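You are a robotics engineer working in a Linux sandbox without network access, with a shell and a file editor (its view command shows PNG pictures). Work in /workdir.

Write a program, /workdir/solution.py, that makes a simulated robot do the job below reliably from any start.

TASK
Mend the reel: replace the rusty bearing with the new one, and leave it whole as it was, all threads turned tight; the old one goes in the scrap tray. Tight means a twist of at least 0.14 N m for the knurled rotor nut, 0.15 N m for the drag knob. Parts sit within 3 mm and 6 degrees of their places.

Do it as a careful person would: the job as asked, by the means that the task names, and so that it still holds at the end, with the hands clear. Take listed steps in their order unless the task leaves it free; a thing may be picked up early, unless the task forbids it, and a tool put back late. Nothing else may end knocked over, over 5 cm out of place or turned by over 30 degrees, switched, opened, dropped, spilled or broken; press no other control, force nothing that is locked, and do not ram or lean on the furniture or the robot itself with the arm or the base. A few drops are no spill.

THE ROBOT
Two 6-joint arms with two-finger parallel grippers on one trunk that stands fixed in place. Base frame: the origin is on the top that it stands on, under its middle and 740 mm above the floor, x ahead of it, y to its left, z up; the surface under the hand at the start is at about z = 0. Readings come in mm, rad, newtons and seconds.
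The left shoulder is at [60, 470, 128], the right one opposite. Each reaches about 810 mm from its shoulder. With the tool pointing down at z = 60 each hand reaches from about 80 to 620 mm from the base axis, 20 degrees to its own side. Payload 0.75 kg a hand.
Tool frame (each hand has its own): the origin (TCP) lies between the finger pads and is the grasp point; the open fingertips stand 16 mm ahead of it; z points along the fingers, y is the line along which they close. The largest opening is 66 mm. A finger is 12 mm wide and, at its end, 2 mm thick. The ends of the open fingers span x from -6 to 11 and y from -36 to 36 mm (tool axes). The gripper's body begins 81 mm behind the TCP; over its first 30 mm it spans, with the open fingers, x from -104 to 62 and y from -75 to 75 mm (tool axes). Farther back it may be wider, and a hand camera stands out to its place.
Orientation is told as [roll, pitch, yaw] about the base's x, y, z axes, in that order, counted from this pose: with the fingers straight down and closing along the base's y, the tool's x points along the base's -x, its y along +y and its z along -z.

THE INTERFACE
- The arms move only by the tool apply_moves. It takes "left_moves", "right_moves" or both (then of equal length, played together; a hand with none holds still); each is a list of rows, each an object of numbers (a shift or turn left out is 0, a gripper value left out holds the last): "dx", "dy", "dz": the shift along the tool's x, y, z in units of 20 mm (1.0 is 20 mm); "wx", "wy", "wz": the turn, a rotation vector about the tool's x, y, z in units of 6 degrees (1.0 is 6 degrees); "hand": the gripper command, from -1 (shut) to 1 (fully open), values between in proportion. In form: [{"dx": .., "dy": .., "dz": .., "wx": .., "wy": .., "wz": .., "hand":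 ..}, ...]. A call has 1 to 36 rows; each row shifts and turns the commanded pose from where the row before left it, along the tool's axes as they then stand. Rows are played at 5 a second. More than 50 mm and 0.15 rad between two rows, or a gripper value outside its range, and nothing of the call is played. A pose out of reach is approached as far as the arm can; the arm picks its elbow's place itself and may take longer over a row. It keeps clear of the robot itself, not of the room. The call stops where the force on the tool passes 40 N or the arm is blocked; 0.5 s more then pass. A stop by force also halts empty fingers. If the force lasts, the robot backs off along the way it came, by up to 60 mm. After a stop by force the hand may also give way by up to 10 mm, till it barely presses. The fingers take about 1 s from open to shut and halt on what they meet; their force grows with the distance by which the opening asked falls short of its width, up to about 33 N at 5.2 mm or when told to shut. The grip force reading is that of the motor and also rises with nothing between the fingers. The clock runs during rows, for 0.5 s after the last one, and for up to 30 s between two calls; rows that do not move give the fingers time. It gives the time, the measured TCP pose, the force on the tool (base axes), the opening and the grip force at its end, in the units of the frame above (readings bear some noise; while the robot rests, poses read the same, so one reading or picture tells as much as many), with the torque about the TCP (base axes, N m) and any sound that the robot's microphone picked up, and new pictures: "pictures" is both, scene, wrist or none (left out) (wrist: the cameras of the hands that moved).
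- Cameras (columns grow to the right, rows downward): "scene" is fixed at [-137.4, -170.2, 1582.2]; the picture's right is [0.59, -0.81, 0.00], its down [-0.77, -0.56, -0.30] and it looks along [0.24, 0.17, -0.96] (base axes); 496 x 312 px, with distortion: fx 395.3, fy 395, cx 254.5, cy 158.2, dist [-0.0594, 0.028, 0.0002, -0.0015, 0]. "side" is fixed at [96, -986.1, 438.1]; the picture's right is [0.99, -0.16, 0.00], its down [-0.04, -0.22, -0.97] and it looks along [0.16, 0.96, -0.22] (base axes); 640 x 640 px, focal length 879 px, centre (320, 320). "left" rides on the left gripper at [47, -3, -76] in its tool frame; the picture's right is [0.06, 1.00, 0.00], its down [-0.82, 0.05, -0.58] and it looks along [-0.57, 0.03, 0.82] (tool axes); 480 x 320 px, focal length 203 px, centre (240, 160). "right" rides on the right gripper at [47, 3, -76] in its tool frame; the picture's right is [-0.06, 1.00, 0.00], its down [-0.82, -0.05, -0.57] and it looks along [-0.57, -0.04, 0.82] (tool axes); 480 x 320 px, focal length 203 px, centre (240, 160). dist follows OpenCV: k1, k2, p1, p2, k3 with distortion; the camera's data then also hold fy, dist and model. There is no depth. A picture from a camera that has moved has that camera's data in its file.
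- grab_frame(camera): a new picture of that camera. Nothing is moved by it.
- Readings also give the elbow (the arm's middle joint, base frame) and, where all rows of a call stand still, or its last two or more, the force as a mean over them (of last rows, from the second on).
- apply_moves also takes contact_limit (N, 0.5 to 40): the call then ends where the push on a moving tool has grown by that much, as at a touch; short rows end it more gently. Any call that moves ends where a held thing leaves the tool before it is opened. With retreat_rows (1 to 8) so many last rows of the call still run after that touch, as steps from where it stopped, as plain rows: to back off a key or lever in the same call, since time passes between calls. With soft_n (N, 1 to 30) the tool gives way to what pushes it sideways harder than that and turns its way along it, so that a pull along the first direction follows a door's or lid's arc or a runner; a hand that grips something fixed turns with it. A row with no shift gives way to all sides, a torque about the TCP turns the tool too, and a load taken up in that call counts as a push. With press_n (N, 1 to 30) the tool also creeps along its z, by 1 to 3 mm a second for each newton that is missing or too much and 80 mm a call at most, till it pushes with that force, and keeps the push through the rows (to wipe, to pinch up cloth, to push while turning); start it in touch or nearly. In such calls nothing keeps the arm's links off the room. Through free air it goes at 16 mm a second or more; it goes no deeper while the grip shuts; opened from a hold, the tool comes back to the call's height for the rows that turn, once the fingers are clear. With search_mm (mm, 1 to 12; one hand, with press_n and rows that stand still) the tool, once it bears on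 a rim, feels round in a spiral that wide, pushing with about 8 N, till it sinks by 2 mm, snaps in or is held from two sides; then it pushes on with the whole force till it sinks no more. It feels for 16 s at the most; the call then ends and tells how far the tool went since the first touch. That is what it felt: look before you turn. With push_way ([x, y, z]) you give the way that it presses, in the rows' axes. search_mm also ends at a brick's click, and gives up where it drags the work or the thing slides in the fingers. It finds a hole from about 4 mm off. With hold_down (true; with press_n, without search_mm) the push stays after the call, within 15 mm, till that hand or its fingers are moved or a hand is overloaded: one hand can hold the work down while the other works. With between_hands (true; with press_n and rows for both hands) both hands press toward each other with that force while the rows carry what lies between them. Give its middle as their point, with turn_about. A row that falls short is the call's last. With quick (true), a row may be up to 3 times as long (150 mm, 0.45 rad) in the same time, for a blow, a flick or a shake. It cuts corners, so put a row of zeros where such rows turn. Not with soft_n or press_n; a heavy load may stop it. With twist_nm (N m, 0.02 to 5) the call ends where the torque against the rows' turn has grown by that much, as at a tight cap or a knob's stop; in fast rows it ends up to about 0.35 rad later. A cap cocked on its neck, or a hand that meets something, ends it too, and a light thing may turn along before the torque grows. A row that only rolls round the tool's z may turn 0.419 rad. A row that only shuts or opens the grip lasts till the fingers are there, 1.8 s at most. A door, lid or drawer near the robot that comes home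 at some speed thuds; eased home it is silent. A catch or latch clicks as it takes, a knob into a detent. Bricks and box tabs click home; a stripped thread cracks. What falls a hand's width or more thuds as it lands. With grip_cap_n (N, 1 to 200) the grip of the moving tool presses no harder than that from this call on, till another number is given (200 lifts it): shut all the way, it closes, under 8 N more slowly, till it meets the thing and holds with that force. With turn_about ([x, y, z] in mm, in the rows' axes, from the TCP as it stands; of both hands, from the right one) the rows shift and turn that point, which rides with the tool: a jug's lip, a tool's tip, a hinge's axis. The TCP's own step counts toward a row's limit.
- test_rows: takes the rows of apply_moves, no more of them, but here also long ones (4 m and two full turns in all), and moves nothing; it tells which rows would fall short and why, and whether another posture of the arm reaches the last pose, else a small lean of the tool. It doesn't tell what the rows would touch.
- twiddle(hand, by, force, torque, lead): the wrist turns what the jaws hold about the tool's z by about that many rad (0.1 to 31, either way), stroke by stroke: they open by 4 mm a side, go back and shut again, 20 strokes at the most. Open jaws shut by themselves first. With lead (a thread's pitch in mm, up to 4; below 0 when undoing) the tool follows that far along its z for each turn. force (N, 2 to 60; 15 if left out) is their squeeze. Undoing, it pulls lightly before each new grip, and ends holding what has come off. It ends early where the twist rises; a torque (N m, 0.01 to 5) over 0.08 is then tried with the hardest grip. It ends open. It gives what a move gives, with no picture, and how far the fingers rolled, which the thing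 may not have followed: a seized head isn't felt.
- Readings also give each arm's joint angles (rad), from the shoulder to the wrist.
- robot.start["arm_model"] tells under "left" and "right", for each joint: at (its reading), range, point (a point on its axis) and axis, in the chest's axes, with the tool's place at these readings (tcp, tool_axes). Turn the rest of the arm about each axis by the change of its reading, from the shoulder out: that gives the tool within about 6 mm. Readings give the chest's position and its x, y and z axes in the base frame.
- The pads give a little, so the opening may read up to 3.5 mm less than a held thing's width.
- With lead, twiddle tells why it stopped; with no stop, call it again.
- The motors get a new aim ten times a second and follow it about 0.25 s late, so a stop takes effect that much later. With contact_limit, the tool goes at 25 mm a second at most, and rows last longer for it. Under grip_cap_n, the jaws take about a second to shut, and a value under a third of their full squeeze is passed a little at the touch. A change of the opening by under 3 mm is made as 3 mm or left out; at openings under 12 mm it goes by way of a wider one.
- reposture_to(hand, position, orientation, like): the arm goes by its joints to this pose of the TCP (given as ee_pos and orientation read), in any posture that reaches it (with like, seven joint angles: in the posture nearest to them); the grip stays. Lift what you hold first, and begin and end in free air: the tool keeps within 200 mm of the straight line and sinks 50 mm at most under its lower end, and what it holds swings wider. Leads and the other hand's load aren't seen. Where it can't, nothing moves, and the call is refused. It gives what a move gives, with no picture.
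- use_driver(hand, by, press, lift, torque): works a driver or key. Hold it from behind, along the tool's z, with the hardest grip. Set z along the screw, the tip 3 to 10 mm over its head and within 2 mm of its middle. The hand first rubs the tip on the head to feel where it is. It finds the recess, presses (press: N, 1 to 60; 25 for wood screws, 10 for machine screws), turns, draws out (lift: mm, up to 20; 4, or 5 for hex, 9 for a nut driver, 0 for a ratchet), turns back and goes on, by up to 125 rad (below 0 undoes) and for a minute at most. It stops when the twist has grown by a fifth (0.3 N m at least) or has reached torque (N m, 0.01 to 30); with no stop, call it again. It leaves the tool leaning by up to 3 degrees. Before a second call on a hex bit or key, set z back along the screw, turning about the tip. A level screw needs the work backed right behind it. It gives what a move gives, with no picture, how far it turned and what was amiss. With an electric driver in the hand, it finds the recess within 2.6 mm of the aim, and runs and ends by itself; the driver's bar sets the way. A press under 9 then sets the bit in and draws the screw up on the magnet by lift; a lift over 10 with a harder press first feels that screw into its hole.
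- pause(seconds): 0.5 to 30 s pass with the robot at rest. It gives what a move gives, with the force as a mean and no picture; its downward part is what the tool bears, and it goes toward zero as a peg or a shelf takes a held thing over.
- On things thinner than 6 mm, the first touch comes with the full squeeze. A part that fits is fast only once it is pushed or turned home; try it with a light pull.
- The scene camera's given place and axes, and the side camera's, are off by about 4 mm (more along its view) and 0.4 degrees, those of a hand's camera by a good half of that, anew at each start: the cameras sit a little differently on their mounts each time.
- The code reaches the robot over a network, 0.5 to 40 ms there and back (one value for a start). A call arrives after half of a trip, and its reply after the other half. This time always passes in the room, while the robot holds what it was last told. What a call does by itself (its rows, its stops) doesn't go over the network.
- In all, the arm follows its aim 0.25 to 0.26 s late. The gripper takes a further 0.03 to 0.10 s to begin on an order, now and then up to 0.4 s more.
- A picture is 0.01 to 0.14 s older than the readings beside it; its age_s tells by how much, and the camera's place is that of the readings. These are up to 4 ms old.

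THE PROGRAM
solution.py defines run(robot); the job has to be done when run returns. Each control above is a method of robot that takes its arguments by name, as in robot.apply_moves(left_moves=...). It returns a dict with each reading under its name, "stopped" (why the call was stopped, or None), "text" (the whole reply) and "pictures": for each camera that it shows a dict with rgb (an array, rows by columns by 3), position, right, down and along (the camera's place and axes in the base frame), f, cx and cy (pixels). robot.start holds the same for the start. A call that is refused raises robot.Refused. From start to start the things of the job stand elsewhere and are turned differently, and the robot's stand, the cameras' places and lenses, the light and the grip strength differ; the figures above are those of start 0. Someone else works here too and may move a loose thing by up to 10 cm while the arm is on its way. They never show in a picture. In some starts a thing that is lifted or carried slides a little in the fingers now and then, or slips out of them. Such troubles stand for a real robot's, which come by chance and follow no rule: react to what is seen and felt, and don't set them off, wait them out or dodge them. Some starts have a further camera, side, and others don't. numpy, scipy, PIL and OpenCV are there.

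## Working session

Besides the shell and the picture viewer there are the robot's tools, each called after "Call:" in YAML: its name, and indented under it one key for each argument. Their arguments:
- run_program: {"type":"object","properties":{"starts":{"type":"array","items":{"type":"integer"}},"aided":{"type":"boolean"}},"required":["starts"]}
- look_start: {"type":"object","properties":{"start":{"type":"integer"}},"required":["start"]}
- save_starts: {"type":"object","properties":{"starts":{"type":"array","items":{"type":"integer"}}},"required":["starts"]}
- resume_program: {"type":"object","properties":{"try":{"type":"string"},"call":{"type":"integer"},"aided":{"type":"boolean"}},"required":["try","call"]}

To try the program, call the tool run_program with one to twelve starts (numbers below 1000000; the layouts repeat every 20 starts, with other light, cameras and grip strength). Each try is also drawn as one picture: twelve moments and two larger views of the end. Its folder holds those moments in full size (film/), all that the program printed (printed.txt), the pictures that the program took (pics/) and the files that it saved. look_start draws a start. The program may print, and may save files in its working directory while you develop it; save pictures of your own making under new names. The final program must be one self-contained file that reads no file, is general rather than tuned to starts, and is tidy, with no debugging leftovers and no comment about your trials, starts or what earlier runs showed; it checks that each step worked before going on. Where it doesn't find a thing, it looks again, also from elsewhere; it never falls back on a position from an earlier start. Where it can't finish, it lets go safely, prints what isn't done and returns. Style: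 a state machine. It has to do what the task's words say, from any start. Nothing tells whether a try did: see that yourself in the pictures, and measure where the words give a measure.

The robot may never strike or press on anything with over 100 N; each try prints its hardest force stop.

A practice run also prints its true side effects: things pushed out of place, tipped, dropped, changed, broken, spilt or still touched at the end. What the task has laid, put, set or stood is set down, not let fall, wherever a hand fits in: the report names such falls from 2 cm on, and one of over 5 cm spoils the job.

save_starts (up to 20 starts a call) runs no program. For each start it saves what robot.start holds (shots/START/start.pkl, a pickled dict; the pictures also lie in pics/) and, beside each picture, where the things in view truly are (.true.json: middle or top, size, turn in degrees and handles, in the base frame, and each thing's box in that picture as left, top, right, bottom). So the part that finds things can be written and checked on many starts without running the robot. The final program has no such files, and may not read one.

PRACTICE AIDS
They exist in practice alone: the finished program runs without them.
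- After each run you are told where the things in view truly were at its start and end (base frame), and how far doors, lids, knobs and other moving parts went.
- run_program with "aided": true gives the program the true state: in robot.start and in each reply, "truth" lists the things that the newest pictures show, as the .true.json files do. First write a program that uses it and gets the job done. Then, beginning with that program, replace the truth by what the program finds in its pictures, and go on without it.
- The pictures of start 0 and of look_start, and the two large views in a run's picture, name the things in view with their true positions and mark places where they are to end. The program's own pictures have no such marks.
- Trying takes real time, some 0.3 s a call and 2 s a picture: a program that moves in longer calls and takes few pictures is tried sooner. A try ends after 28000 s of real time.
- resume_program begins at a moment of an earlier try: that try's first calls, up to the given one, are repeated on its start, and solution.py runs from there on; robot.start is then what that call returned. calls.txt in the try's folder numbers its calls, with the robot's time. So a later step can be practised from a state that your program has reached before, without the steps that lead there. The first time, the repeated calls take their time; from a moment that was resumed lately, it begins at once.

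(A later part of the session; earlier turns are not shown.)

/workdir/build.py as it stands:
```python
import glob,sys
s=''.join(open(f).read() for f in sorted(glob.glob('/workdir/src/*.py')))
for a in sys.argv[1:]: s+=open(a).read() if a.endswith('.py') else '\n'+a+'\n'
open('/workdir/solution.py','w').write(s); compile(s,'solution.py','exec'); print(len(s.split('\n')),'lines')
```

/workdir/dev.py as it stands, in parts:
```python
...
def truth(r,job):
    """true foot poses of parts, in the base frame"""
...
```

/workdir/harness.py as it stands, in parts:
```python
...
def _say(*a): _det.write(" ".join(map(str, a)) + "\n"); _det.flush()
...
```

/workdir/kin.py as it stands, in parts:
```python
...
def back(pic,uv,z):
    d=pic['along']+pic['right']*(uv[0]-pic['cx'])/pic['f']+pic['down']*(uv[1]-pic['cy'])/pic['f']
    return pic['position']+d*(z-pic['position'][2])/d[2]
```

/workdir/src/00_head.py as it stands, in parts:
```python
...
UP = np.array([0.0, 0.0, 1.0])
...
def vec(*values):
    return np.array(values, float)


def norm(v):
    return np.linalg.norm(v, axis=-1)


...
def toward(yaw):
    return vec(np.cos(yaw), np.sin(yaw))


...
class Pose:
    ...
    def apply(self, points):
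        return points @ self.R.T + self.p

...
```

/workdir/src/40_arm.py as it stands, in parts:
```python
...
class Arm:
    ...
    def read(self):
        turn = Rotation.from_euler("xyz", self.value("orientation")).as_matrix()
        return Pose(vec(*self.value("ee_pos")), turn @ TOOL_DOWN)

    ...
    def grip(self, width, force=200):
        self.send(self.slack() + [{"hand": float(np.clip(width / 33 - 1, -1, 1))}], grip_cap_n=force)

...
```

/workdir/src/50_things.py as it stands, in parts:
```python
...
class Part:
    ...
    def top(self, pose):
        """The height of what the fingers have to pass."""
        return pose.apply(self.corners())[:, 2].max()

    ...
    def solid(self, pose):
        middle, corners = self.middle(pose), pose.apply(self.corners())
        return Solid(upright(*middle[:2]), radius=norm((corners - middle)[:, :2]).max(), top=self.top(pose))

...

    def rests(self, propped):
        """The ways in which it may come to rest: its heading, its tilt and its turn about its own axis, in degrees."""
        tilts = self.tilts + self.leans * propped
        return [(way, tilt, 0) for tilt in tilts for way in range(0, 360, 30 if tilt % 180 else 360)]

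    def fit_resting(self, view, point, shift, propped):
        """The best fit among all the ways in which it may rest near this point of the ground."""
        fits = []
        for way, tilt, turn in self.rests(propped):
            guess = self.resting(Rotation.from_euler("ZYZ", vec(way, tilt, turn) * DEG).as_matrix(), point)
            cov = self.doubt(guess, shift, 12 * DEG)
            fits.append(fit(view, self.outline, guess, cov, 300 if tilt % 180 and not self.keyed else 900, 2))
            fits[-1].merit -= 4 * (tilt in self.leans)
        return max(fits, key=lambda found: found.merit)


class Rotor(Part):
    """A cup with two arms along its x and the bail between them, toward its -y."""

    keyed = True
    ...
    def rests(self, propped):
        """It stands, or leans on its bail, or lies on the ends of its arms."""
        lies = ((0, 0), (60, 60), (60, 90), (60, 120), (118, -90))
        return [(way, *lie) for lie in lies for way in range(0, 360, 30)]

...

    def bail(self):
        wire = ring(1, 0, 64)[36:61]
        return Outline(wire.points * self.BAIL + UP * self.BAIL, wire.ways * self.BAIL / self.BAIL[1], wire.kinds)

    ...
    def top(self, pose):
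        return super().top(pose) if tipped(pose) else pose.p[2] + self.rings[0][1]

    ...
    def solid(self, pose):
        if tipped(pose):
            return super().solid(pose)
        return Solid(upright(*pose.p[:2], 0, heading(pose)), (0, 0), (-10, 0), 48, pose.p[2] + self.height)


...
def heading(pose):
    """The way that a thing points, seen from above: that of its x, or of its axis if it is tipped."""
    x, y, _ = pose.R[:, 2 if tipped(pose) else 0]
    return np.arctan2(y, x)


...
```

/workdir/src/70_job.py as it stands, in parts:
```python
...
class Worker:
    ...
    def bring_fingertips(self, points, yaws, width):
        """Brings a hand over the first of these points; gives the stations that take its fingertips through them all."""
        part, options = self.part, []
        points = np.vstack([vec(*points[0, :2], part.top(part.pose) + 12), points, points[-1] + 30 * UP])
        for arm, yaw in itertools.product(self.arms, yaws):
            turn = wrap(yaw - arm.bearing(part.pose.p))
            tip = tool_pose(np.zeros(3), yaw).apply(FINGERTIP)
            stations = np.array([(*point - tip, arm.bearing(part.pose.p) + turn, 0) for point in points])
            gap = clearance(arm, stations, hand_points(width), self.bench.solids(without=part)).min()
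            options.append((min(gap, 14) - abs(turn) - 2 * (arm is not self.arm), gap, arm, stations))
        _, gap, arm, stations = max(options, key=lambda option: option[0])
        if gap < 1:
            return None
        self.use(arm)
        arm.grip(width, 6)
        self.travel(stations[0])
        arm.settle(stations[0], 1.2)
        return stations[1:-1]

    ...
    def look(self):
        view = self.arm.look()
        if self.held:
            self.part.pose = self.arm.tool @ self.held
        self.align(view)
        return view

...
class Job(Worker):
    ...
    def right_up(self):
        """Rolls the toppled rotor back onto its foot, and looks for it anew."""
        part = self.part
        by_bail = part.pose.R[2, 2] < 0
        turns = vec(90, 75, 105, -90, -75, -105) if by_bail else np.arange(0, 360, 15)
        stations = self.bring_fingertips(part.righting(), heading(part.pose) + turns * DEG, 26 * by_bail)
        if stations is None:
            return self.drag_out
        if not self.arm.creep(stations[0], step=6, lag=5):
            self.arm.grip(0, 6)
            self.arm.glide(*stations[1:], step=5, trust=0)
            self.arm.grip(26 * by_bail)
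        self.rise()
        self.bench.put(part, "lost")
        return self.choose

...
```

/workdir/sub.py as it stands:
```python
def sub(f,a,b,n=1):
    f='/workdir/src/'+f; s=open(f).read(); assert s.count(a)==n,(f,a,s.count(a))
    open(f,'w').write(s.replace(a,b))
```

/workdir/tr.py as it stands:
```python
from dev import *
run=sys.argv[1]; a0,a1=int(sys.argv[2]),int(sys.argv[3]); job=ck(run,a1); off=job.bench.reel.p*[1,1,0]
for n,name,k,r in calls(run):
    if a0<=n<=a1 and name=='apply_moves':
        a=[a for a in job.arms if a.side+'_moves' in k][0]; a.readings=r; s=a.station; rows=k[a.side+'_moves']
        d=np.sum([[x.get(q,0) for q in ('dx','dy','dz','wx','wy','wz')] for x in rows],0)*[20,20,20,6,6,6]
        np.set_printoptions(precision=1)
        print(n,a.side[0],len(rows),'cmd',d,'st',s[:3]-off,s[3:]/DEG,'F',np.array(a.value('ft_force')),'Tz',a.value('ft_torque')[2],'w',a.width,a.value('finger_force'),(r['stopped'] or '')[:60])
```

Call:
run_program:
  starts: [40,41,42,43,45,46,47,48,49,53,54,56]
  aided: true

```text
start 40: the program ran to its end; ended at 1058 s after 467 calls; force stops 0; side effects: rl rotor was dropped, not set down; picture: runs/028_start40/film.png
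truly, at the start (base frame, mm): new bearing middle [173.0, -117.0, 8.0], turned -44.0 degrees; reel rotor middle [300.0, 84.0, 120.0], turned -90.0 degrees; loaded spool middle [300.0, 100.0, 149.0], turned -90.0 degrees; drag pack middle [300.0, 100.0, 178.0], turned -90.0 degrees; drag knob middle [300.0, 100.0, 198.0], turned -90.0 degrees; scrap tray inside top [369.0, -74.0, 4.0], turned 19.0 degrees; leaflet middle [543.0, 396.0, 133.0], turned -79.0 degrees
truly, at the end (base frame, mm): new bearing middle [173.0, -117.0, 8.0], turned -44.0 degrees; reel rotor middle [276.0, 3.0, 43.0], turned 120.0 degrees; loaded spool middle [386.0, 228.0, 23.0], turned -90.0 degrees; drag pack middle [180.0, 103.0, 6.0], turned 135.0 degrees; knurled rotor nut middle [179.0, 166.0, 18.0], turned 59.0 degrees; drag knob middle [306.0, 213.0, 14.0], turned 97.0 degrees; rusty bearing middle [300.0, 100.0, 103.0], turned -90.0 degrees; scrap tray inside top [371.0, -77.0, 4.0], turned 20.0 degrees; leaflet middle [543.0, 396.0, 133.0], turned -79.0 degrees
Not done: the rusty bearing is not in the tray; the new bearing is not
calls 467 t 1057.7

start 41: the program ran to its end; ended at 853 s after 365 calls; force stops 0; side effects: none; picture: runs/028_start41/film.png
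truly, at the start (base frame, mm): new bearing middle [157.0, -1.0, 8.0], turned 50.0 degrees; reel rotor middle [200.0, 84.0, 120.0], turned -90.0 degrees; loaded spool middle [200.0, 100.0, 149.0], turned -90.0 degrees; drag pack middle [200.0, 100.0, 178.0], turned -90.0 degrees; drag knob middle [200.0, 100.0, 198.0], turned -90.0 degrees; scrap tray inside top [270.0, -110.0, 4.0], turned -69.0 degrees; leaflet middle [369.0, 416.0, 133.0], turned -74.0 degrees; scrap tray middle [270.0, -110.0, 15.0], turned -69.0 degrees
truly, at the end (base frame, mm): new bearing middle [157.0, -1.0, 8.0], turned 50.0 degrees; reel rotor middle [200.0, 225.0, 38.0], turned -128.0 degrees; loaded spool middle [264.0, 251.0, 23.0], turned -90.0 degrees; drag pack middle [86.0, 139.0, 6.0], turned 120.0 degrees; knurled rotor nut middle [55.0, 90.0, 18.0], turned -16.0 degrees; drag knob middle [197.0, 251.0, 14.0], turned 145.0 degrees; rusty bearing middle [200.0, 100.0, 103.0], turned -90.0 degrees; scrap tray inside top [270.0, -110.0, 4.0], turned -69.0 degrees; leaflet middle [369.0, 416.0, 133.0], turned -74.0 degrees; scrap tray middle [270.0, -110.0, 15.0], turned -69.0 degrees
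Not done: the rusty bearing is not in the tray; the new bearing is not
calls 365 t 853.3

start 42: the program ran to its end; ended at 897 s after 383 calls; force stops 0; side effects: none; picture: runs/028_start42/film.png
truly, at the start (base frame, mm): new bearing middle [269.0, -193.0, 8.0], turned -108.0 degrees; reel rotor middle [250.0, 134.0, 120.0], turned -90.0 degrees; loaded spool middle [250.0, 150.0, 149.0], turned -90.0 degrees; drag pack middle [250.0, 150.0, 178.0], turned -90.0 degrees; drag knob middle [250.0, 150.0, 198.0], turned -90.0 degrees; scrap tray inside top [139.0, 27.0, 4.0], turned -152.0 degrees; leaflet middle [468.0, 448.0, 133.0], turned -77.0 degrees; scrap tray middle [139.0, 27.0, 15.0], turned -152.0 degrees
truly, at the end (base frame, mm): new bearing middle [269.0, -193.0, 8.0], turned -108.0 degrees; reel rotor middle [200.0, 248.0, 48.0], turned -77.0 degrees; loaded spool middle [246.0, 274.0, 23.0], turned -44.0 degrees; drag pack middle [305.0, 258.0, 6.0], turned -75.0 degrees; knurled rotor nut middle [129.0, 213.0, 18.0], turned 55.0 degrees; drag knob middle [64.0, 233.0, 14.0], turned 119.0 degrees; rusty bearing middle [250.0, 150.0, 103.0], turned -90.0 degrees; scrap tray inside top [139.0, 26.0, 4.0], turned -151.0 degrees; leaflet middle [468.0, 448.0, 133.0], turned -77.0 degrees; scrap tray middle [139.0, 26.0, 15.0], turned -151.0 degrees
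Not done: the rusty bearing is not in the tray; the new bearing is not
calls 383 t 896.7

start 43: the program ran to its end; ended at 1138 s after 707 calls; force stops 0; side effects: none; picture: runs/028_start43/film.png
truly, at the start (base frame, mm): new bearing middle [92.0, -132.0, 8.0], turned -61.0 degrees; reel rotor middle [200.0, 84.0, 120.0], turned -90.0 degrees; loaded spool middle [200.0, 100.0, 149.0], turned -90.0 degrees; drag pack middle [200.0, 100.0, 178.0], turned -90.0 degrees; drag knob middle [200.0, 100.0, 198.0], turned -90.0 degrees; scrap tray inside top [222.0, -185.0, 4.0], turned -90.0 degrees; leaflet middle [464.0, 304.0, 133.0], turned -85.0 degrees; scrap tray middle [222.0, -185.0, 15.0], turned -90.0 degrees
truly, at the end (base frame, mm): new bearing middle [92.0, -132.0, 8.0], turned -61.0 degrees; reel rotor middle [201.0, 84.0, 120.0], turned -90.0 degrees; loaded spool middle [200.0, 100.0, 149.0], turned -90.0 degrees; drag pack middle [178.0, 259.0, 6.0], turned 59.0 degrees; drag knob middle [210.0, 212.0, 14.0], turned 112.0 degrees; scrap tray inside top [222.0, -185.0, 4.0], turned -90.0 degrees; leaflet middle [464.0, 304.0, 133.0], turned -85.0 degrees; scrap tray middle [222.0, -185.0, 15.0], turned -90.0 degrees
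Not done: the rusty bearing is not in the tray; the new bearing is not
calls 707 t 1137.5

start 45: the program ran to its end; ended at 687 s after 409 calls; force stops 0; side effects: none; picture: runs/028_start45/film.png
truly, at the start (base frame, mm): new bearing middle [123.0, -35.0, 8.0], turned 79.0 degrees; reel rotor middle [250.0, 84.0, 120.0], turned -90.0 degrees; loaded spool middle [250.0, 100.0, 149.0], turned -90.0 degrees; drag pack middle [250.0, 100.0, 178.0], turned -90.0 degrees; drag knob middle [250.0, 100.0, 198.0], turned -90.0 degrees; scrap tray inside top [293.0, -237.0, 4.0], turned 4.0 degrees; scrap tray middle [293.0, -237.0, 15.0], turned 4.0 degrees; leaflet middle [415.0, 388.0, 133.0], turned -111.0 degrees
truly, at the end (base frame, mm): new bearing middle [123.0, -35.0, 8.0], turned 79.0 degrees; reel rotor middle [250.0, 84.0, 120.0], turned -90.0 degrees; loaded spool middle [130.0, 209.0, 23.0], turned -90.0 degrees; drag pack middle [208.0, 254.0, 6.0], turned -50.0 degrees; knurled rotor nut middle [248.0, 184.0, 13.0], turned -63.0 degrees; drag knob middle [132.0, 114.0, 14.0], turned -92.0 degrees; scrap tray inside top [293.0, -237.0, 4.0], turned 4.0 degrees; leaflet middle [416.0, 388.0, 133.0], turned -110.0 degrees; scrap tray middle [293.0, -237.0, 15.0], turned 4.0 degrees
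Not done: the rusty bearing is not in the tray; the new bearing is not
calls 409 t 686.7

start 46: the program ran to its end; ended at 860 s after 370 calls; force stops 0; side effects: none; picture: runs/028_start46/film.png
truly, at the start (base frame, mm): new bearing middle [271.0, 23.0, 8.0], turned -140.0 degrees; reel rotor middle [250.0, 134.0, 120.0], turned -90.0 degrees; loaded spool middle [250.0, 150.0, 149.0], turned -90.0 degrees; drag pack middle [250.0, 150.0, 178.0], turned -90.0 degrees; drag knob middle [250.0, 150.0, 198.0], turned -90.0 degrees; scrap tray inside top [221.0, -127.0, 4.0], turned 7.0 degrees; leaflet middle [509.0, 440.0, 133.0], turned -99.0 degrees
truly, at the end (base frame, mm): new bearing middle [271.0, 23.0, 8.0], turned -140.0 degrees; reel rotor middle [401.0, 494.0, 48.0], turned 166.0 degrees; loaded spool middle [128.0, 178.0, 23.0], turned 120.0 degrees; drag pack middle [302.0, 257.0, 6.0], turned -61.0 degrees; knurled rotor nut middle [239.0, 272.0, 18.0], turned 88.0 degrees; drag knob middle [142.0, 99.0, 14.0], turned -72.0 degrees; rusty bearing middle [250.0, 150.0, 103.0], turned -90.0 degrees; scrap tray inside top [221.0, -127.0, 4.0], turned 7.0 degrees; leaflet middle [519.0, 438.0, 133.0], turned -100.0 degrees; scrap tray middle [221.0, -127.0, 15.0], turned 7.0 degrees
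Not done: the rusty bearing is not in the tray; the new bearing is not
calls 370 t 859.8

start 47: the program ran to its end; ended at 823 s after 352 calls; force stops 0; side effects: none; picture: runs/028_start47/film.png
truly, at the start (base frame, mm): new bearing middle [212.0, -61.0, 8.0], turned 147.0 degrees; reel rotor middle [200.0, 34.0, 120.0], turned -90.0 degrees; loaded spool middle [200.0, 50.0, 149.0], turned -90.0 degrees; drag pack middle [200.0, 50.0, 178.0], turned -90.0 degrees; drag knob middle [200.0, 50.0, 198.0], turned -90.0 degrees; scrap tray inside top [162.0, -180.0, 4.0], turned -29.0 degrees; scrap tray middle [162.0, -180.0, 15.0], turned -29.0 degrees; leaflet middle [508.0, 264.0, 133.0], turned -95.0 degrees
truly, at the end (base frame, mm): new bearing middle [212.0, -61.0, 8.0], turned 147.0 degrees; reel rotor middle [41.0, -140.0, 30.0], turned -124.0 degrees; loaded spool middle [68.0, 103.0, 23.0], turned -75.0 degrees; drag pack middle [276.0, 150.0, 6.0], turned -30.0 degrees; knurled rotor nut middle [132.0, 183.0, 18.0], turned 134.0 degrees; drag knob middle [196.0, 166.0, 14.0], turned 111.0 degrees; rusty bearing middle [200.0, 50.0, 103.0], turned -90.0 degrees; scrap tray inside top [162.0, -180.0, 4.0], turned -29.0 degrees; leaflet middle [508.0, 264.0, 133.0], turned -95.0 degrees
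Not done: the rusty bearing is not in the tray; the new bearing is not
calls 352 t 823.1

start 48: the program ran to its end; ended at 660 s after 394 calls; force stops 0; side effects: rl rusty was dropped, not set down; picture: runs/028_start48/film.png
truly, at the start (base frame, mm): new bearing middle [168.0, -3.0, 8.0], turned 152.0 degrees; reel rotor middle [300.0, 84.0, 120.0], turned -90.0 degrees; loaded spool middle [300.0, 100.0, 149.0], turned -90.0 degrees; drag pack middle [300.0, 100.0, 178.0], turned -90.0 degrees; drag knob middle [300.0, 100.0, 198.0], turned -90.0 degrees; scrap tray inside top [206.0, -155.0, 4.0], turned -63.0 degrees; leaflet middle [544.0, 457.0, 133.0], turned -98.0 degrees
truly, at the end (base frame, mm): new bearing middle [168.0, -3.0, 8.0], turned 152.0 degrees; reel rotor middle [151.0, 181.0, 30.0], turned -91.0 degrees; loaded spool middle [390.0, 217.0, 23.0], turned -105.0 degrees; drag pack middle [185.0, 123.0, 6.0], turned 120.0 degrees; knurled rotor nut middle [245.0, 233.0, 18.0], turned 89.0 degrees; drag knob middle [310.0, 216.0, 14.0], turned 91.0 degrees; rusty bearing middle [192.0, 164.0, 8.0], turned -129.0 degrees; scrap tray inside top [206.0, -155.0, 4.0], turned -63.0 degrees; leaflet middle [544.0, 457.0, 133.0], turned -98.0 degrees; scrap tray middle [206.0, -155.0, 15.0], turned -63.0 degrees
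Not done: the rusty bearing is not in the tray; the new bearing is not
calls 394 t 659.8

start 49: the program ran to its end; ended at 455 s after 231 calls; force stops 0; side effects: rl spool on the floor; picture: runs/028_start49/film.png
truly, at the start (base frame, mm): new bearing middle [182.0, -80.0, 8.0], turned -145.0 degrees; reel rotor middle [300.0, 84.0, 120.0], turned -90.0 degrees; loaded spool middle [300.0, 100.0, 149.0], turned -90.0 degrees; drag pack middle [300.0, 100.0, 178.0], turned -90.0 degrees; drag knob middle [300.0, 100.0, 198.0], turned -90.0 degrees; scrap tray inside top [342.0, -91.0, 4.0], turned 178.0 degrees
truly, at the end (base frame, mm): new bearing middle [182.0, -80.0, 8.0], turned -145.0 degrees; reel rotor middle [300.0, 84.0, 120.0], turned -88.0 degrees; loaded spool middle [-405.0, -854.0, -711.0], turned 127.0 degrees; drag pack middle [305.0, 211.0, 6.0], turned -46.0 degrees; knurled rotor nut middle [300.0, 100.0, 137.0], turned -90.0 degrees; drag knob middle [158.0, -7.0, 14.0], turned -46.0 degrees; scrap tray inside top [342.0, -91.0, 4.0], turned 178.0 degrees; leaflet middle [557.0, 456.0, 133.0], turned -98.0 degrees; scrap tray middle [342.0, -91.0, 15.0], turned 178.0 degrees
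Not done: the rusty bearing is not in the tray; the new bearing is not
calls 231 t 454.6

start 53: the program ran to its end; ended at 711 s after 345 calls; force stops 0; side effects: none; picture: runs/028_start53/film.png
truly, at the start (base frame, mm): new bearing middle [290.0, -113.0, 8.0], turned -60.0 degrees; reel rotor middle [300.0, 34.0, 120.0], turned -90.0 degrees; loaded spool middle [300.0, 50.0, 149.0], turned -90.0 degrees; drag pack middle [300.0, 50.0, 178.0], turned -90.0 degrees; drag knob middle [300.0, 50.0, 198.0], turned -90.0 degrees; scrap tray inside top [160.0, -13.0, 4.0], turned 48.0 degrees; leaflet middle [523.0, 418.0, 133.0], turned -102.0 degrees
truly, at the end (base frame, mm): new bearing middle [290.0, -113.0, 8.0], turned -60.0 degrees; reel rotor middle [215.0, 72.0, 30.0], turned -43.0 degrees; loaded spool middle [160.0, 131.0, 23.0], turned -90.0 degrees; drag pack middle [273.0, 176.0, 6.0], turned -45.0 degrees; knurled rotor nut middle [319.0, 208.0, 18.0], turned 45.0 degrees; drag knob middle [351.0, 160.0, 14.0], turned 141.0 degrees; rusty bearing middle [300.0, 50.0, 103.0], turned -90.0 degrees; scrap tray inside top [156.0, -20.0, 4.0], turned 49.0 degrees; leaflet middle [523.0, 418.0, 133.0], turned -102.0 degrees; scrap tray middle [156.0, -20.0, 15.0], turned 49.0 degrees
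Not done: the rusty bearing is not in the tray; the new bearing is not
calls 345 t 710.7

start 54: the program ran to its end; ended at 801 s after 405 calls; force stops 0; side effects: none; picture: runs/028_start54/film.png
truly, at the start (base frame, mm): new bearing middle [320.0, 48.0, 8.0], turned 175.0 degrees; reel rotor middle [250.0, 134.0, 120.0], turned -90.0 degrees; loaded spool middle [250.0, 150.0, 149.0], turned -90.0 degrees; drag pack middle [250.0, 150.0, 178.0], turned -90.0 degrees; drag knob middle [250.0, 150.0, 198.0], turned -90.0 degrees; scrap tray inside top [192.0, -126.0, 4.0], turned 70.0 degrees; leaflet middle [506.0, 398.0, 133.0], turned -82.0 degrees
truly, at the end (base frame, mm): new bearing middle [320.0, 48.0, 8.0], turned 175.0 degrees; reel rotor middle [286.0, 292.0, 30.0], turned -129.0 degrees; loaded spool middle [241.0, 283.0, 23.0], turned -89.0 degrees; drag pack middle [307.0, 251.0, 6.0], turned -7.0 degrees; knurled rotor nut middle [133.0, 208.0, 18.0], turned 59.0 degrees; drag knob middle [74.0, 115.0, 14.0], turned 34.0 degrees; rusty bearing middle [250.0, 150.0, 103.0], turned -90.0 degrees; scrap tray inside top [192.0, -126.0, 4.0], turned 70.0 degrees; leaflet middle [506.0, 398.0, 133.0], turned -82.0 degrees; scrap tray middle [192.0, -126.0, 15.0], turned 70.0 degrees
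Not done: the rusty bearing is not in the tray; the new bearing is not
calls 405 t 801.2

start 56: the program ran to its end; ended at 1194 s after 735 calls; force stops 0; side effects: rl spool was dropped, not set down; picture: runs/028_start56/film.png
truly, at the start (base frame, mm): new bearing middle [196.0, 23.0, 8.0], turned 100.0 degrees; reel rotor middle [250.0, 34.0, 120.0], turned -90.0 degrees; loaded spool middle [250.0, 50.0, 149.0], turned -90.0 degrees; drag pack middle [250.0, 50.0, 178.0], turned -90.0 degrees; drag knob middle [250.0, 50.0, 198.0], turned -90.0 degrees; scrap tray inside top [333.0, -106.0, 4.0], turned 37.0 degrees; leaflet middle [508.0, 271.0, 133.0], turned -73.0 degrees; scrap tray middle [333.0, -106.0, 15.0], turned 37.0 degrees
truly, at the end (base frame, mm): new bearing middle [195.0, 23.0, 8.0], turned 99.0 degrees; reel rotor middle [250.0, 34.0, 120.0], turned -89.0 degrees; loaded spool middle [245.0, 43.0, 178.0], turned 25.0 degrees; drag pack middle [318.0, 166.0, 6.0], turned -90.0 degrees; drag knob middle [254.0, 166.0, 14.0], turned 111.0 degrees; scrap tray inside top [334.0, -107.0, 4.0], turned 38.0 degrees; leaflet middle [508.0, 271.0, 133.0], turned -73.0 degrees
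Not done: the rusty bearing is not in the tray; the new bearing is not
calls 735 t 1193.6
```

```bash
cd /workdir && python sl.py 028
```

```text
== 028_start40 rotor 
  #275 z212:m <on shaft [301 90 90 ]>RL OK
  #315 z197:mssi <[133 33 30] 0 true [126 29 30] -105 0 n 328>P OK
  #347 z145:msi <[205 -81 20] 119 true [194 -73 36] -144 118 n 354>PNmsisissisiss {[[292, 12], 0.62,[320,-18], 0.58,[438, 215], 0.38,[252, 18], 0.33,[300}sissisississsssssissssss <at last [276 3 43] 120 90 n 464>
== 028_start41 rotor 
  #277 z75:mssiss {[[208, 262], 0.95,[302, 238], 0.46,[232, 218], 0.39,[75, 85], 0.32,[ 7}sisssssssisssssisissssssissisis <at last [200 225 38] -128 36 n 362>
== 028_start42 rotor 
  #274 z179:msssi <[ 82 152 30] 0 true [72 146 30] -114 0 n 290>P OK
  #311 z86:msss {[[ 72, 222], 0.82,[175, 250], 0.65,[290, 265], 0.58,[208, 275], 0.38,[}sssssssisssisssssss <at last [200 248 48] -77 66 n 380>
== 028_start43 drag pack 
  #117 z83:msi <[182 296 5] 0 true [179 290 6] -81 0 n 124>PGmsi <[212 341 5] 0 true [210 335 6] -81 0 n 139>P OK
  #154 z131:msissi <[71 56 5] 0 true [69 52 6] -70 0 n 171>PG !#171 no hand gets at the drag pack msi <[71 56 5] 0 true [69 52 6] -70 0 n 177>P !#181 the left arm was short of its aim P!P!PDP OK
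  #253 z212:msissi <[144 77 5] 0 true [141 73 6] -148 180 n 270>PDP OK
  #312 z105:msi <[279 242 6] 0 true [277 236 6] 4 180 n 323>PGmsi <[295 293 5] 0 true [293 287 6] 4 180 n 337>P OK
  #353 z196:msissi <[119 -11 5] 0 true [115 -16 6] -82 0 n 373>PGmsi <[160 -40 5 ] 0 true [155 -45 6] -79 0 n 387>P OK
  #412 z197:msissi <[135 49 5] 0 true [131 44 6] 142 0 n 434>PG!msssi <[135 49 5] 0 true [131 44 6] 142 0 n 446>PDP OK
  #492 z187:msissi <[61 47 6] 0 true [132 -6 47] -82 0 n 490>PG!msi <[62 47 6] 0 true [132 -6 47] -82 0 n 490>P!D !#542 the drag pack finds no clear ground D!D!DP OK
  #590 z212:msissi <[58 79 5] 0 true [54 74 6] -12 0 n 609>PDP OK
  #655 z102:msi <[101 97 4] 0 true [96 92 6] 14 0 n 662>PGmsi <[ 60 118 5] 0 true [56 113 6] 14 0 n 677>P OK <at last [56 112 47] 14 0 n 690>D
== 028_start45 rotor nut 
  #236 z212:mssisiss {[[202, 255], 0.83,[170, 225], 0.63,[192, 425], 0.57,[368, 118], 0.28,[}ssi <[193 415 14] 86 true [191 420 14] 63 90 n 271>PG !#271 no hand gets at the rotor nut msi <[193 413 14] 86 true [191 420 14] 63 90 n 278>PDmsi <[257 507 12] 89 true [256 513 14] 5 90 n 312>PDP OK
  #357 z147:msi <[250 178 14] 86 true [248 184 13] -63 81 n 364>PG!msi <[250 179 14] 85 true [248 184 13] -63 81 n 370>PG!msi <[251 179 14] 87 true [248 184 13] -63 81 n 376>PG!msi <[251 178 13] 87 true [248 184 13] -63 81 n 382>PGmsi <[251 178 15] 87 true [248 184 13] -63 81 n 391>PGmsi <[251 178 13] 86 true [248 184 13] -63 81 n 397>PGmsi <[251 178 16] 86 true [248 184 13] -63 81 n 406> <at last [248 184 13] -63 81 n 406>
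== 028_start46 rotor 
  #284 z214:mssisiss {[[398, 505], 0.52,[172, 155], 0.46,[402, 465], 0.34,[268, 255], 0.26,[}ssssissssisssssssiss <at last [401 494 48] 166 76 n 367>
== 028_start47 rotor 
  #268 z125:msssis {[[ 52,-152], 1.33,[ 88,-132], 1.04,[ 52,-112], 0.75,[105, 125], 0.58,[}ssisissssssssssssiss <at last [41 -140 30] -124 180 n 349>
== 028_start48 rusty bearing 
  #322 z118:msss {[[195, 145], 0.4,[440, 210], 0.33,[420, 130], 0.33,[278, 230], 0.32,[2}ssisssssisssissssssssss <at last [192 164 8] -129 0 n 391>
== 028_start49 spool 
  #152 z176:msssis {[[162, 5], 0.93,[418, 135], 0.3,[188, 560], 0.18,[ 45, 612], 0.15,[458}ssissssissssssssss <at last [-405 -854 -711] 127 90 n 227>
== 028_start53 rotor 
  #269 z85:mssissisis {[[208, 75], 1.02,[212, 115], 0.36,[228, 40], 0.27,[192, 608], 0.25,[22}sissssi <[207 77 30] 0 true [215 72 30] -43 0 n 312>PG !#313 the left arm has no clear way PG!PG!PG!PGPGPGPGPGPG <at last [215 72 30] -43 0 n 312>
== 028_start54 rotor 
  #277 z95:msisssis {[[ 0, 132], 0.94,[ 40, 138], 0.75,[288, 272], 0.41,[ 75, 158], 0.34,[ }si <[ 21 142 31] 0 true [14 160 30] 112 0 n 305>P OK
  #327 z108:mssi <[138 128 31] 0 true [121 135 30] 168 0 n 340>P OK
  #358 z113:msi <[295 302 30] 1 true [286 292 30] -129 0 n 369>PG !#370 the left arm has no clear way PG!PG!PG!PGPGPGPGPGPGPG <at last [286 292 30] -129 0 n 369>
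== 028_start56 spool 
  #154 z196:msi <[173 248 24] 179 true [250 49 233] -90 0 n 152>PDmsi <[132 237 22 ] 91 true [143 236 29] 113 90 n 205>PDP OK
  #261 z204:msissi <[133 5 22] 0 true [142 0 23] -148 0 n 280>PGmsi <[119 -50 22] 0 true [129 -56 23] -148 0 n 294>P OK
  #315 z171:msissi <[-64 68 26] 91 true [-55 63 29] 52 90 n 332>PG !#332 no hand gets at the spool msi <[-60 65 27] 91 true [-55 63 29] 52 90 n 338>PDP OK
  #394 z213:m <on shaft [239 54 159 ]>RL OK
  #422 z212:msi <[250 -49 28] 92 true [260 -54 29] 96 90 n 435>PGmssi <[251 -51 23] 91 true [260 -54 29] 96 90 n 451>PDmsi <[ 124 -142 22] 90 true [132 -150 29] 73 90 n 503>PDP OK
  #561 z212:msissi <[ 119 -117 22] 0 true [129 -122 23] 40 0 n 580>PGmsi <[ 107 -161 23] 0 true [118 -167 23] 41 0 n 595>PDP OK
  #647 z213:msississ {[[272, 158], 0.16,[370, 32], 0.12,[288, 578], 0.1]
}sisissssssssssssss <at last [245 43 178] 25 26 n 732>
```

```bash
cd /workdir && python tr.py 028_start40 354 378 | cut -c1-170; cat mo.py | head -20; ls runs/028_start40/o | tr '\n' ' ' | tail -c 500
```

```text
354 l 1 cmd [0. 0. 0. 0. 0. 0.] st [ -92.9 -174.5  106.6] [-75.2   1.5] F [ 0.9 -2.   0.9] Tz -0.03 w 66.0 0.2 
355 l 25 cmd [ 242.8  463.4 -216.    -3.4    5.2  -75.6] st [  7.5 381.1 329.7] [ 0.2 -0. ] F [-3.  -0.4 -4.8] Tz -0.01 w 66.0 0.0 
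356 r 2 cmd [ 4.1  0.3 -1.1  0.1 -0.  -0.4] st [  15.6 -571.9  329.2] [3.  1.4] F [2.1 0.7 0.5] Tz 0.01 w 66.0 0.2 
357 r 17 cmd [-157.3  380.    41.2   -0.4    0.1  -66.8] st [ -53.9 -133.5  289.2] [69.2  1.4] F [-2.  -6.  -3.2] Tz 0.0 w 66.0 0.0 
358 r 1 cmd [0. 0. 0. 0. 0. 0.] st [ -54.5 -133.2  289.1] [69.5  1.4] F [-2.  -3.6 -1.8] Tz -0.02 w 66.0 0.1 
359 r 8 cmd [ 12.4   1.4  57.5  -3.1   0.1 -36.5] st [ -58.1 -140.1  216.8] [106.7  -0.3] F [3.6 8.  3.2] Tz 0.04 w 66.0 0.0 
360 r 1 cmd [0. 0. 0. 0. 0. 0.] st [ -58.2 -140.2  216.9] [106.7  -0.3] F [3.4 7.  2.8] Tz -0.01 w 66.0 0.2 
361 r 14 cmd [24.3  0.9 79.1 -0.3 -0.2 71.4] st [ -70.3 -165.2  139.4] [36.9 -0.1] F [1.9 6.3 1.5] Tz 0.02 w 66.0 0.1 
362 r 1 cmd [0. 0. 0. 0. 0. 0.] st [ -70.3 -165.2  139.4] [36.9 -0.1] F [3.2 6.1 0.8] Tz 0.05 w 66.0 0.0 
363 r 11 cmd [  0.7   2.8  -0.4  -0.3  -0.1 -55.6] st [ -71.2 -165.6  139.3] [91.6  0. ] F [2.2 5.8 0.6] Tz 0.0 w 66.0 0.1 
364 r 1 cmd [0. 0. 0. 0. 0. 0.] st [ -71.2 -165.7  139.3] [91.6  0.1] F [2.1 5.3 0.5] Tz -0.02 w 66.0 0.1 
365 r 2 cmd [-1.1 -1.7  6.1 -0.3  0.5  0.5] st [ -71.  -165.2  139.9] [91.8  0.2] F [ 0.8 -1.2 -1.7] Tz 0.01 w 26.0 0.0 
366 r 8 cmd [ 28.6  64.   64.1  -1.1   1.4 -24.3] st [-132.8 -199.5   87.3] [116.3  -0.2] F [-0.2  1.5  2. ] Tz 0.02 w 26.0 0.1 
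367 r 1 cmd [-0.2 -0.   5.1  0.1 -0.1  0.8] st [-132.8 -199.    82.9] [116.  -0.] F [0.9 0.8 2.2] Tz 0.02 w 26.0 0.0 
368 r 1 cmd [ 0.1 -0.1  5.6  0.   0.   0. ] st [-133.4 -198.8   77.1] [116.   0.] F [1.6 1.2 2.2] Tz 0.03 w 26.0 0.2 
369 r 1 cmd [ 0.2 -0.3  5.3  0.   0.   0. ] st [-133.7 -198.5   71.7] [116.1   0. ] F [0.7 1.3 1.6] Tz 0.04 w 26.0 0.1 
370 r 1 cmd [ 1.  -1.4  5.2  0.   0.   0.3] st [-133.4 -198.6   66.1] [115.9   0. ] F [-1.2  0.2  0.5] Tz 0.03 w 26.0 0.0 
371 r 2 cmd [-3.2 -0.7 -7.9  0.8 -1.  -0.3] st [-133.7 -198.2   65.8] [115.7   0.1] F [ 0.4 -0.2 -0.6] Tz 0.01 w 1.4 7.7 
372 r 36 cmd [ -44.2 -127.9  -29.1   -0.4   -0.    -1.1] st [ -30.9 -108.9   92.3] [115.9  -0.1] F [0.2 0.5 1.2] Tz 0.0 w 1.1 6.6 
373 r 2 cmd [-0.6 -1.9  0.9  0.  -0.  -0. ] st [ -29.6 -108.5   91.9] [116.2   0.1] F [-2.9 -4.3 -1.9] Tz -0.04 w 1.1 6.0 
374 r 2 cmd [-0.7  1.5 -7.5  0.8 -0.6  0. ] st [ -29.3 -108.6   92.2] [116.2   0.1] F [-1.8 -4.  -2.1] Tz 0.0 w 26.2 0.6 
375 r 1 cmd [ -1.6   0.1 -22.2   0.9  -0.9  -0.2] st [ -29.  -108.8  100.1] [116.1  -0.1] F [-0.1 -0.4 -3.2] Tz 0.01 w 26.0 0.1 
376 r 1 cmd [0. 0. 0. 0. 0. 0.] st [ -29.  -108.5  101. ] [116.1   0. ] F [ 0.   0.2 -2.7] Tz 0.06 w 26.0 0.2 
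377 r 2 cmd [ 1.7  0.  11.8 -0.9  0.8  0.2] st [ -28.4 -107.1  107.4] [115.8   0.5] F [0.3 0.5 0.6] Tz -0.05 w 66.0 0.1 
378 r 19 cmd [-34.9  25.5  16.9   0.1   1.3  57.8] st [  29.1 -113.3   90.7] [58.4  0.1] F [0.9 0.6 1.8] Tz 0.02 w 66.0 0.2 
import sys,cv2,numpy as np
fs=[]
for a in sys.argv[1:]:
    if '_' in a: run=a
    else: fs.append(f'runs/{run}/o/{int(a):04d}.jpg')
ims=[cv2.resize(cv2.imread(f),(600,400),interpolation=cv2.INTER_AREA) for f in fs]
k=3 if len(ims)>4 else 2
while len(ims)%k: ims.append(0*ims[0])
cv2.imwrite('v/a.jpg',np.vstack([np.hstack(ims[i:i+k]) for i in range(0,len(ims),k)]))
.jpg 0108.jpg 0110.jpg 0122.jpg 0125.jpg 0146.jpg 0148.jpg 0160.jpg 0165.jpg 0225.jpg 0227.jpg 0239.jpg 0242.jpg 0273.jpg 0281.jpg 0284.jpg 0313.jpg 0321.jpg 0322.jpg 0325.jpg 0328.jpg 0331.jpg 0333.jpg 0345.jpg 0351.jpg 0354.jpg 0358.jpg 0360.jpg 0362.jpg 0376.jpg 0379.jpg 0382.jpg 0385.jpg 0388.jpg 0391.jpg 0394.jpg 0397.jpg 0406.jpg 0409.jpg 0413.jpg 0416.jpg 0419.jpg 0422.jpg 0425.jpg 0428.jpg 0431.jpg 0434.jpg 0437.jpg 0441.jpg 0444.jpg 0447.jpg 0450.jpg 0453.jpg 0456.jpg 0460.jpg 0464.jpg 
```

```bash
cd /workdir && python mo.py 028_start40 354 376 379 382 385 388
```

```text
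(no output)
```

View /workdir/v/a.jpg

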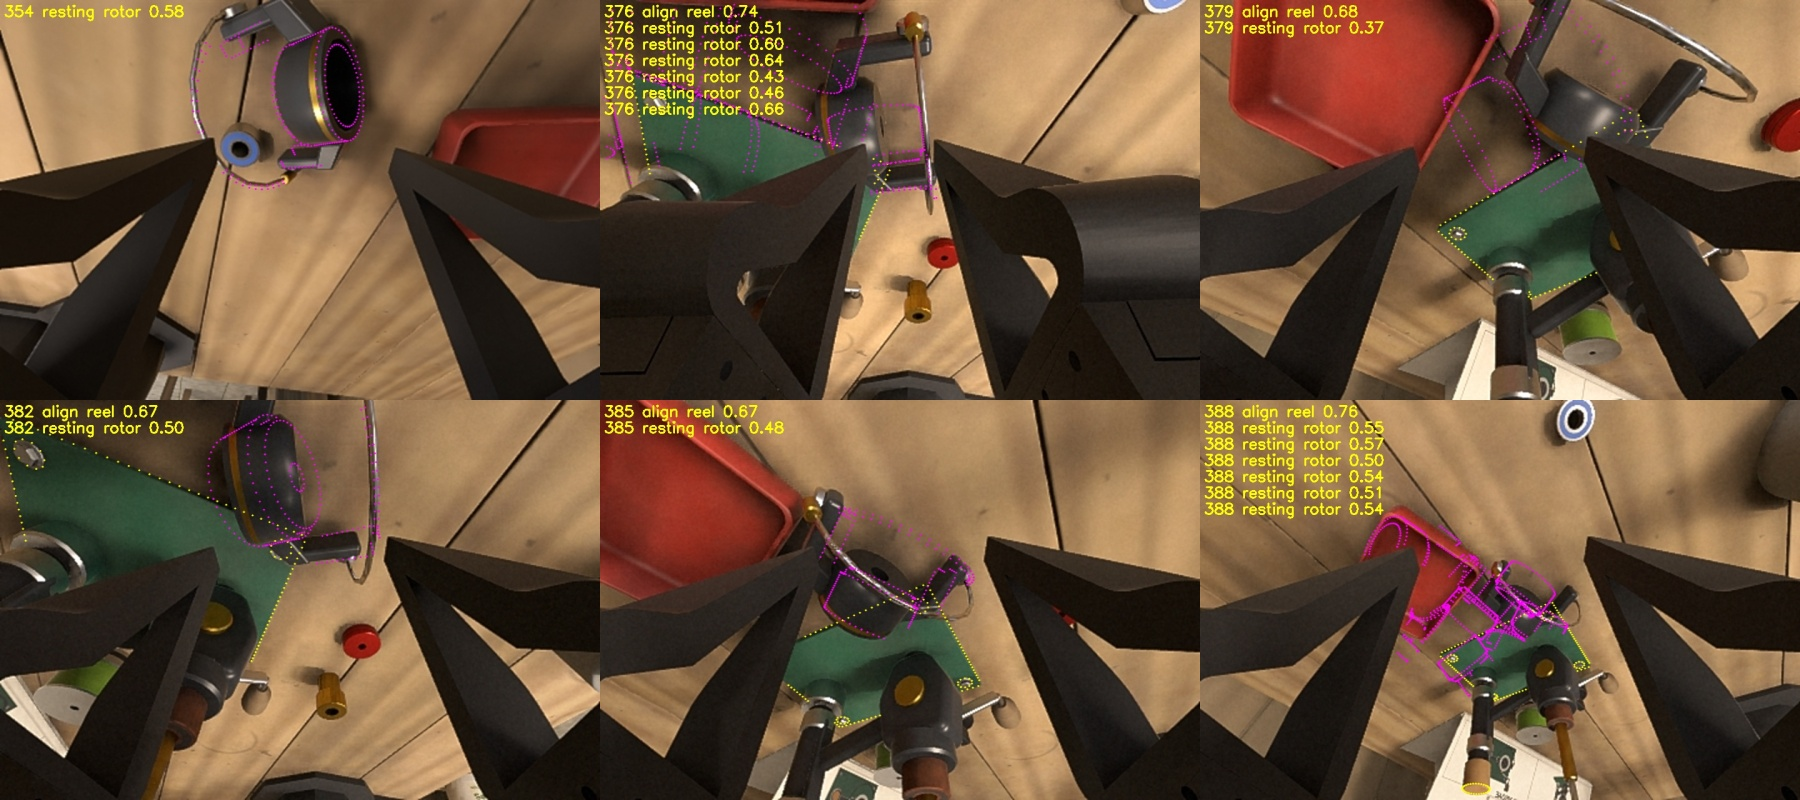

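```bash
cd /workdir && python - <<'E'
from sub import sub
s=open('src/50_things.py').read()
a=s.index('    def rests(self, propped):\n        """It stands'); b=s.index('    def bail(self):')
s=s[:a]+'''    def rests(self, propped):
        """It stands, or leans on its bail, or lies with its bail up."""
        lies = ((0, 0), (60, 60), (60, 90), (60, 120), (90, -90), (118, -90))
        return [(way, *lie) for lie in lies for way in range(0, 360, 30)]

    def righting(self):
        """The way for fingertips that bring it back onto its foot, and whether they hold the bail on that way.

        With its bail up it is lifted by that, and trails its rim as it comes down; else its top is pushed back.
        """
        pose, ahead = self.pose, vec(*toward(heading(self.pose)), 0)
        bow = pose.apply(self.BAIL * [0, -1, 1])
        if bow[2] > 45:
            way = [(0, bow[2]), (-25, 108), (-30, 108), (-75, 90), (-100, 72)]
            return np.array([bow * [1, 1, 0] + on * ahead + (z - 9) * UP for on, z in way]), True
        spot = pose.apply(vec(*18 * pose.R[2, :2] / norm(pose.R[2, :2]), self.rings[0][1]))
        return np.array([spot + on * ahead + z * UP for on, z in ((18, 0), (4, 0), (-12, -1), (-28, -6))]), False

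'''+s[b:]
open('src/50_things.py','w').write(s)
sub('70_job.py','''        by_bail = part.pose.R[2, 2] < 0
''','''        way, by_bail = part.righting()
''')
sub('70_job.py','part.righting(), heading','way, heading')
sub('70_job.py','self.arm.grip(0, 6)','self.arm.grip(0, 3)')
sub('70_job.py','vec(*points[0, :2], part.top(part.pose) + 12)','vec(*points[0, :2], part.solid(part.pose).top + 12)')
E
cat > exp/r1.py <<'E'

_RESUME=('028_start40',354,'pick_up')
def _UNTIL(job,name):
    if name=='right_up': _J.append(1)
    if name in ('deliver',) or len(_J)>4 or job.robot.n>_RESUME[1]+110:
        job.arm.look(); _say('END',job.robot.truth.get('reel rotor')); return True
E
python build.py harness.py exp/r1.py
```

```text
2176 lines
```

Call:
resume_program:
  try: "028_start40"
  call: 354
  aided: true

```text
start 40: the program ran to its end; ended at 612 s after 51 calls; force stops 0; side effects: rl rusty is still touched; rl rotor was dropped, not set down; picture: runs/029_start40/film.png
truly, at the start (base frame, mm): new bearing middle [173.0, -117.0, 8.0], turned -44.0 degrees; reel rotor middle [300.0, 84.0, 120.0], turned -90.0 degrees; loaded spool middle [300.0, 100.0, 149.0], turned -90.0 degrees; drag pack middle [300.0, 100.0, 178.0], turned -90.0 degrees; drag knob middle [300.0, 100.0, 198.0], turned -90.0 degrees; scrap tray inside top [369.0, -74.0, 4.0], turned 19.0 degrees; leaflet middle [543.0, 396.0, 133.0], turned -79.0 degrees
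truly, at the end (base frame, mm): new bearing middle [173.0, -117.0, 8.0], turned -44.0 degrees; reel rotor middle [184.0, -66.0, 40.0], turned 167.0 degrees; loaded spool middle [386.0, 228.0, 23.0], turned -90.0 degrees; drag pack middle [180.0, 103.0, 6.0], turned 135.0 degrees; knurled rotor nut middle [179.0, 166.0, 18.0], turned 59.0 degrees; drag knob middle [306.0, 213.0, 14.0], turned 97.0 degrees; rusty bearing middle [300.0, 101.0, 219.0], turned -90.0 degrees; scrap tray inside top [371.0, -77.0, 4.0], turned 20.0 degrees; scrap tray middle [371.0, -77.0, 15.0], turned 20.0 degrees; leaflet middle [543.0, 396.0, 133.0], turned -79.0 degrees
Not done: the rusty bearing is not in the tray; the new bearing is not
calls 405 t 612.5
```

```bash
cd /workdir && grep -v 'align\|resting' runs/029_start40/detail.txt | cut -c1-170 | head -30
```

```text
#354 t=537 pick_up rotor
#354 t=537 right_up rotor
  #370 creep False | st [-133.8 -198.5   67. ] [116.1   0. ] F [0.3 0.7 2.2] Tz 0.01 w 26.0 0.0
  #372 STOP stopped in row 24 (right hand): the held thing left the tool; the commanded pose is now th 
  #372 TROUBLE the right arm was stopped in row 24 (right hand): the held thing left the tool; the commanded pose is now the measured one | st [ -73.7 -145.9   96.4] [116
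#372 t=576 recover rotor
#374 t=579 reach_round rusty bearing
  #379 sight rusty bearing sup 0.97 n 104 [ 0.2  0.4 -0.3] [ 0.1 -0.1 -0. ] at [301.9  90.4  94.7] tilt 0
  #386 creep False | st [  1.1  -0.  118.4] [0.2 0. ] F [ 0.3 -1.3  2.4] Tz 0.01 w 43.0 0.0
#387 t=599 lift_off rusty bearing
  #402 creep False foot [  0.   -0.2 210.6] | st [  1.3   0.2 233.7] [0.2 0.1] F [-3.8  6.6 -4.5] Tz 0.01 w 26.9 33.1
  #404 check_hold rusty bearing sup 0.89 n 110 [ 0.6  0.4 -0.5] [-0.1 -0.1 -0. ] held [ 0.7 -0.  23.6] 0.0
#404 t=612 deliver rusty bearing
END {'name': 'reel rotor', 'centre': [184.0, -66.0, 40.0], 'size': [88.0, 104.0, 60.0], 'yaw': 167.0, 'tilt': 105, 'foot_top_z': [-19.0, 99.0], 'n': 405}
```

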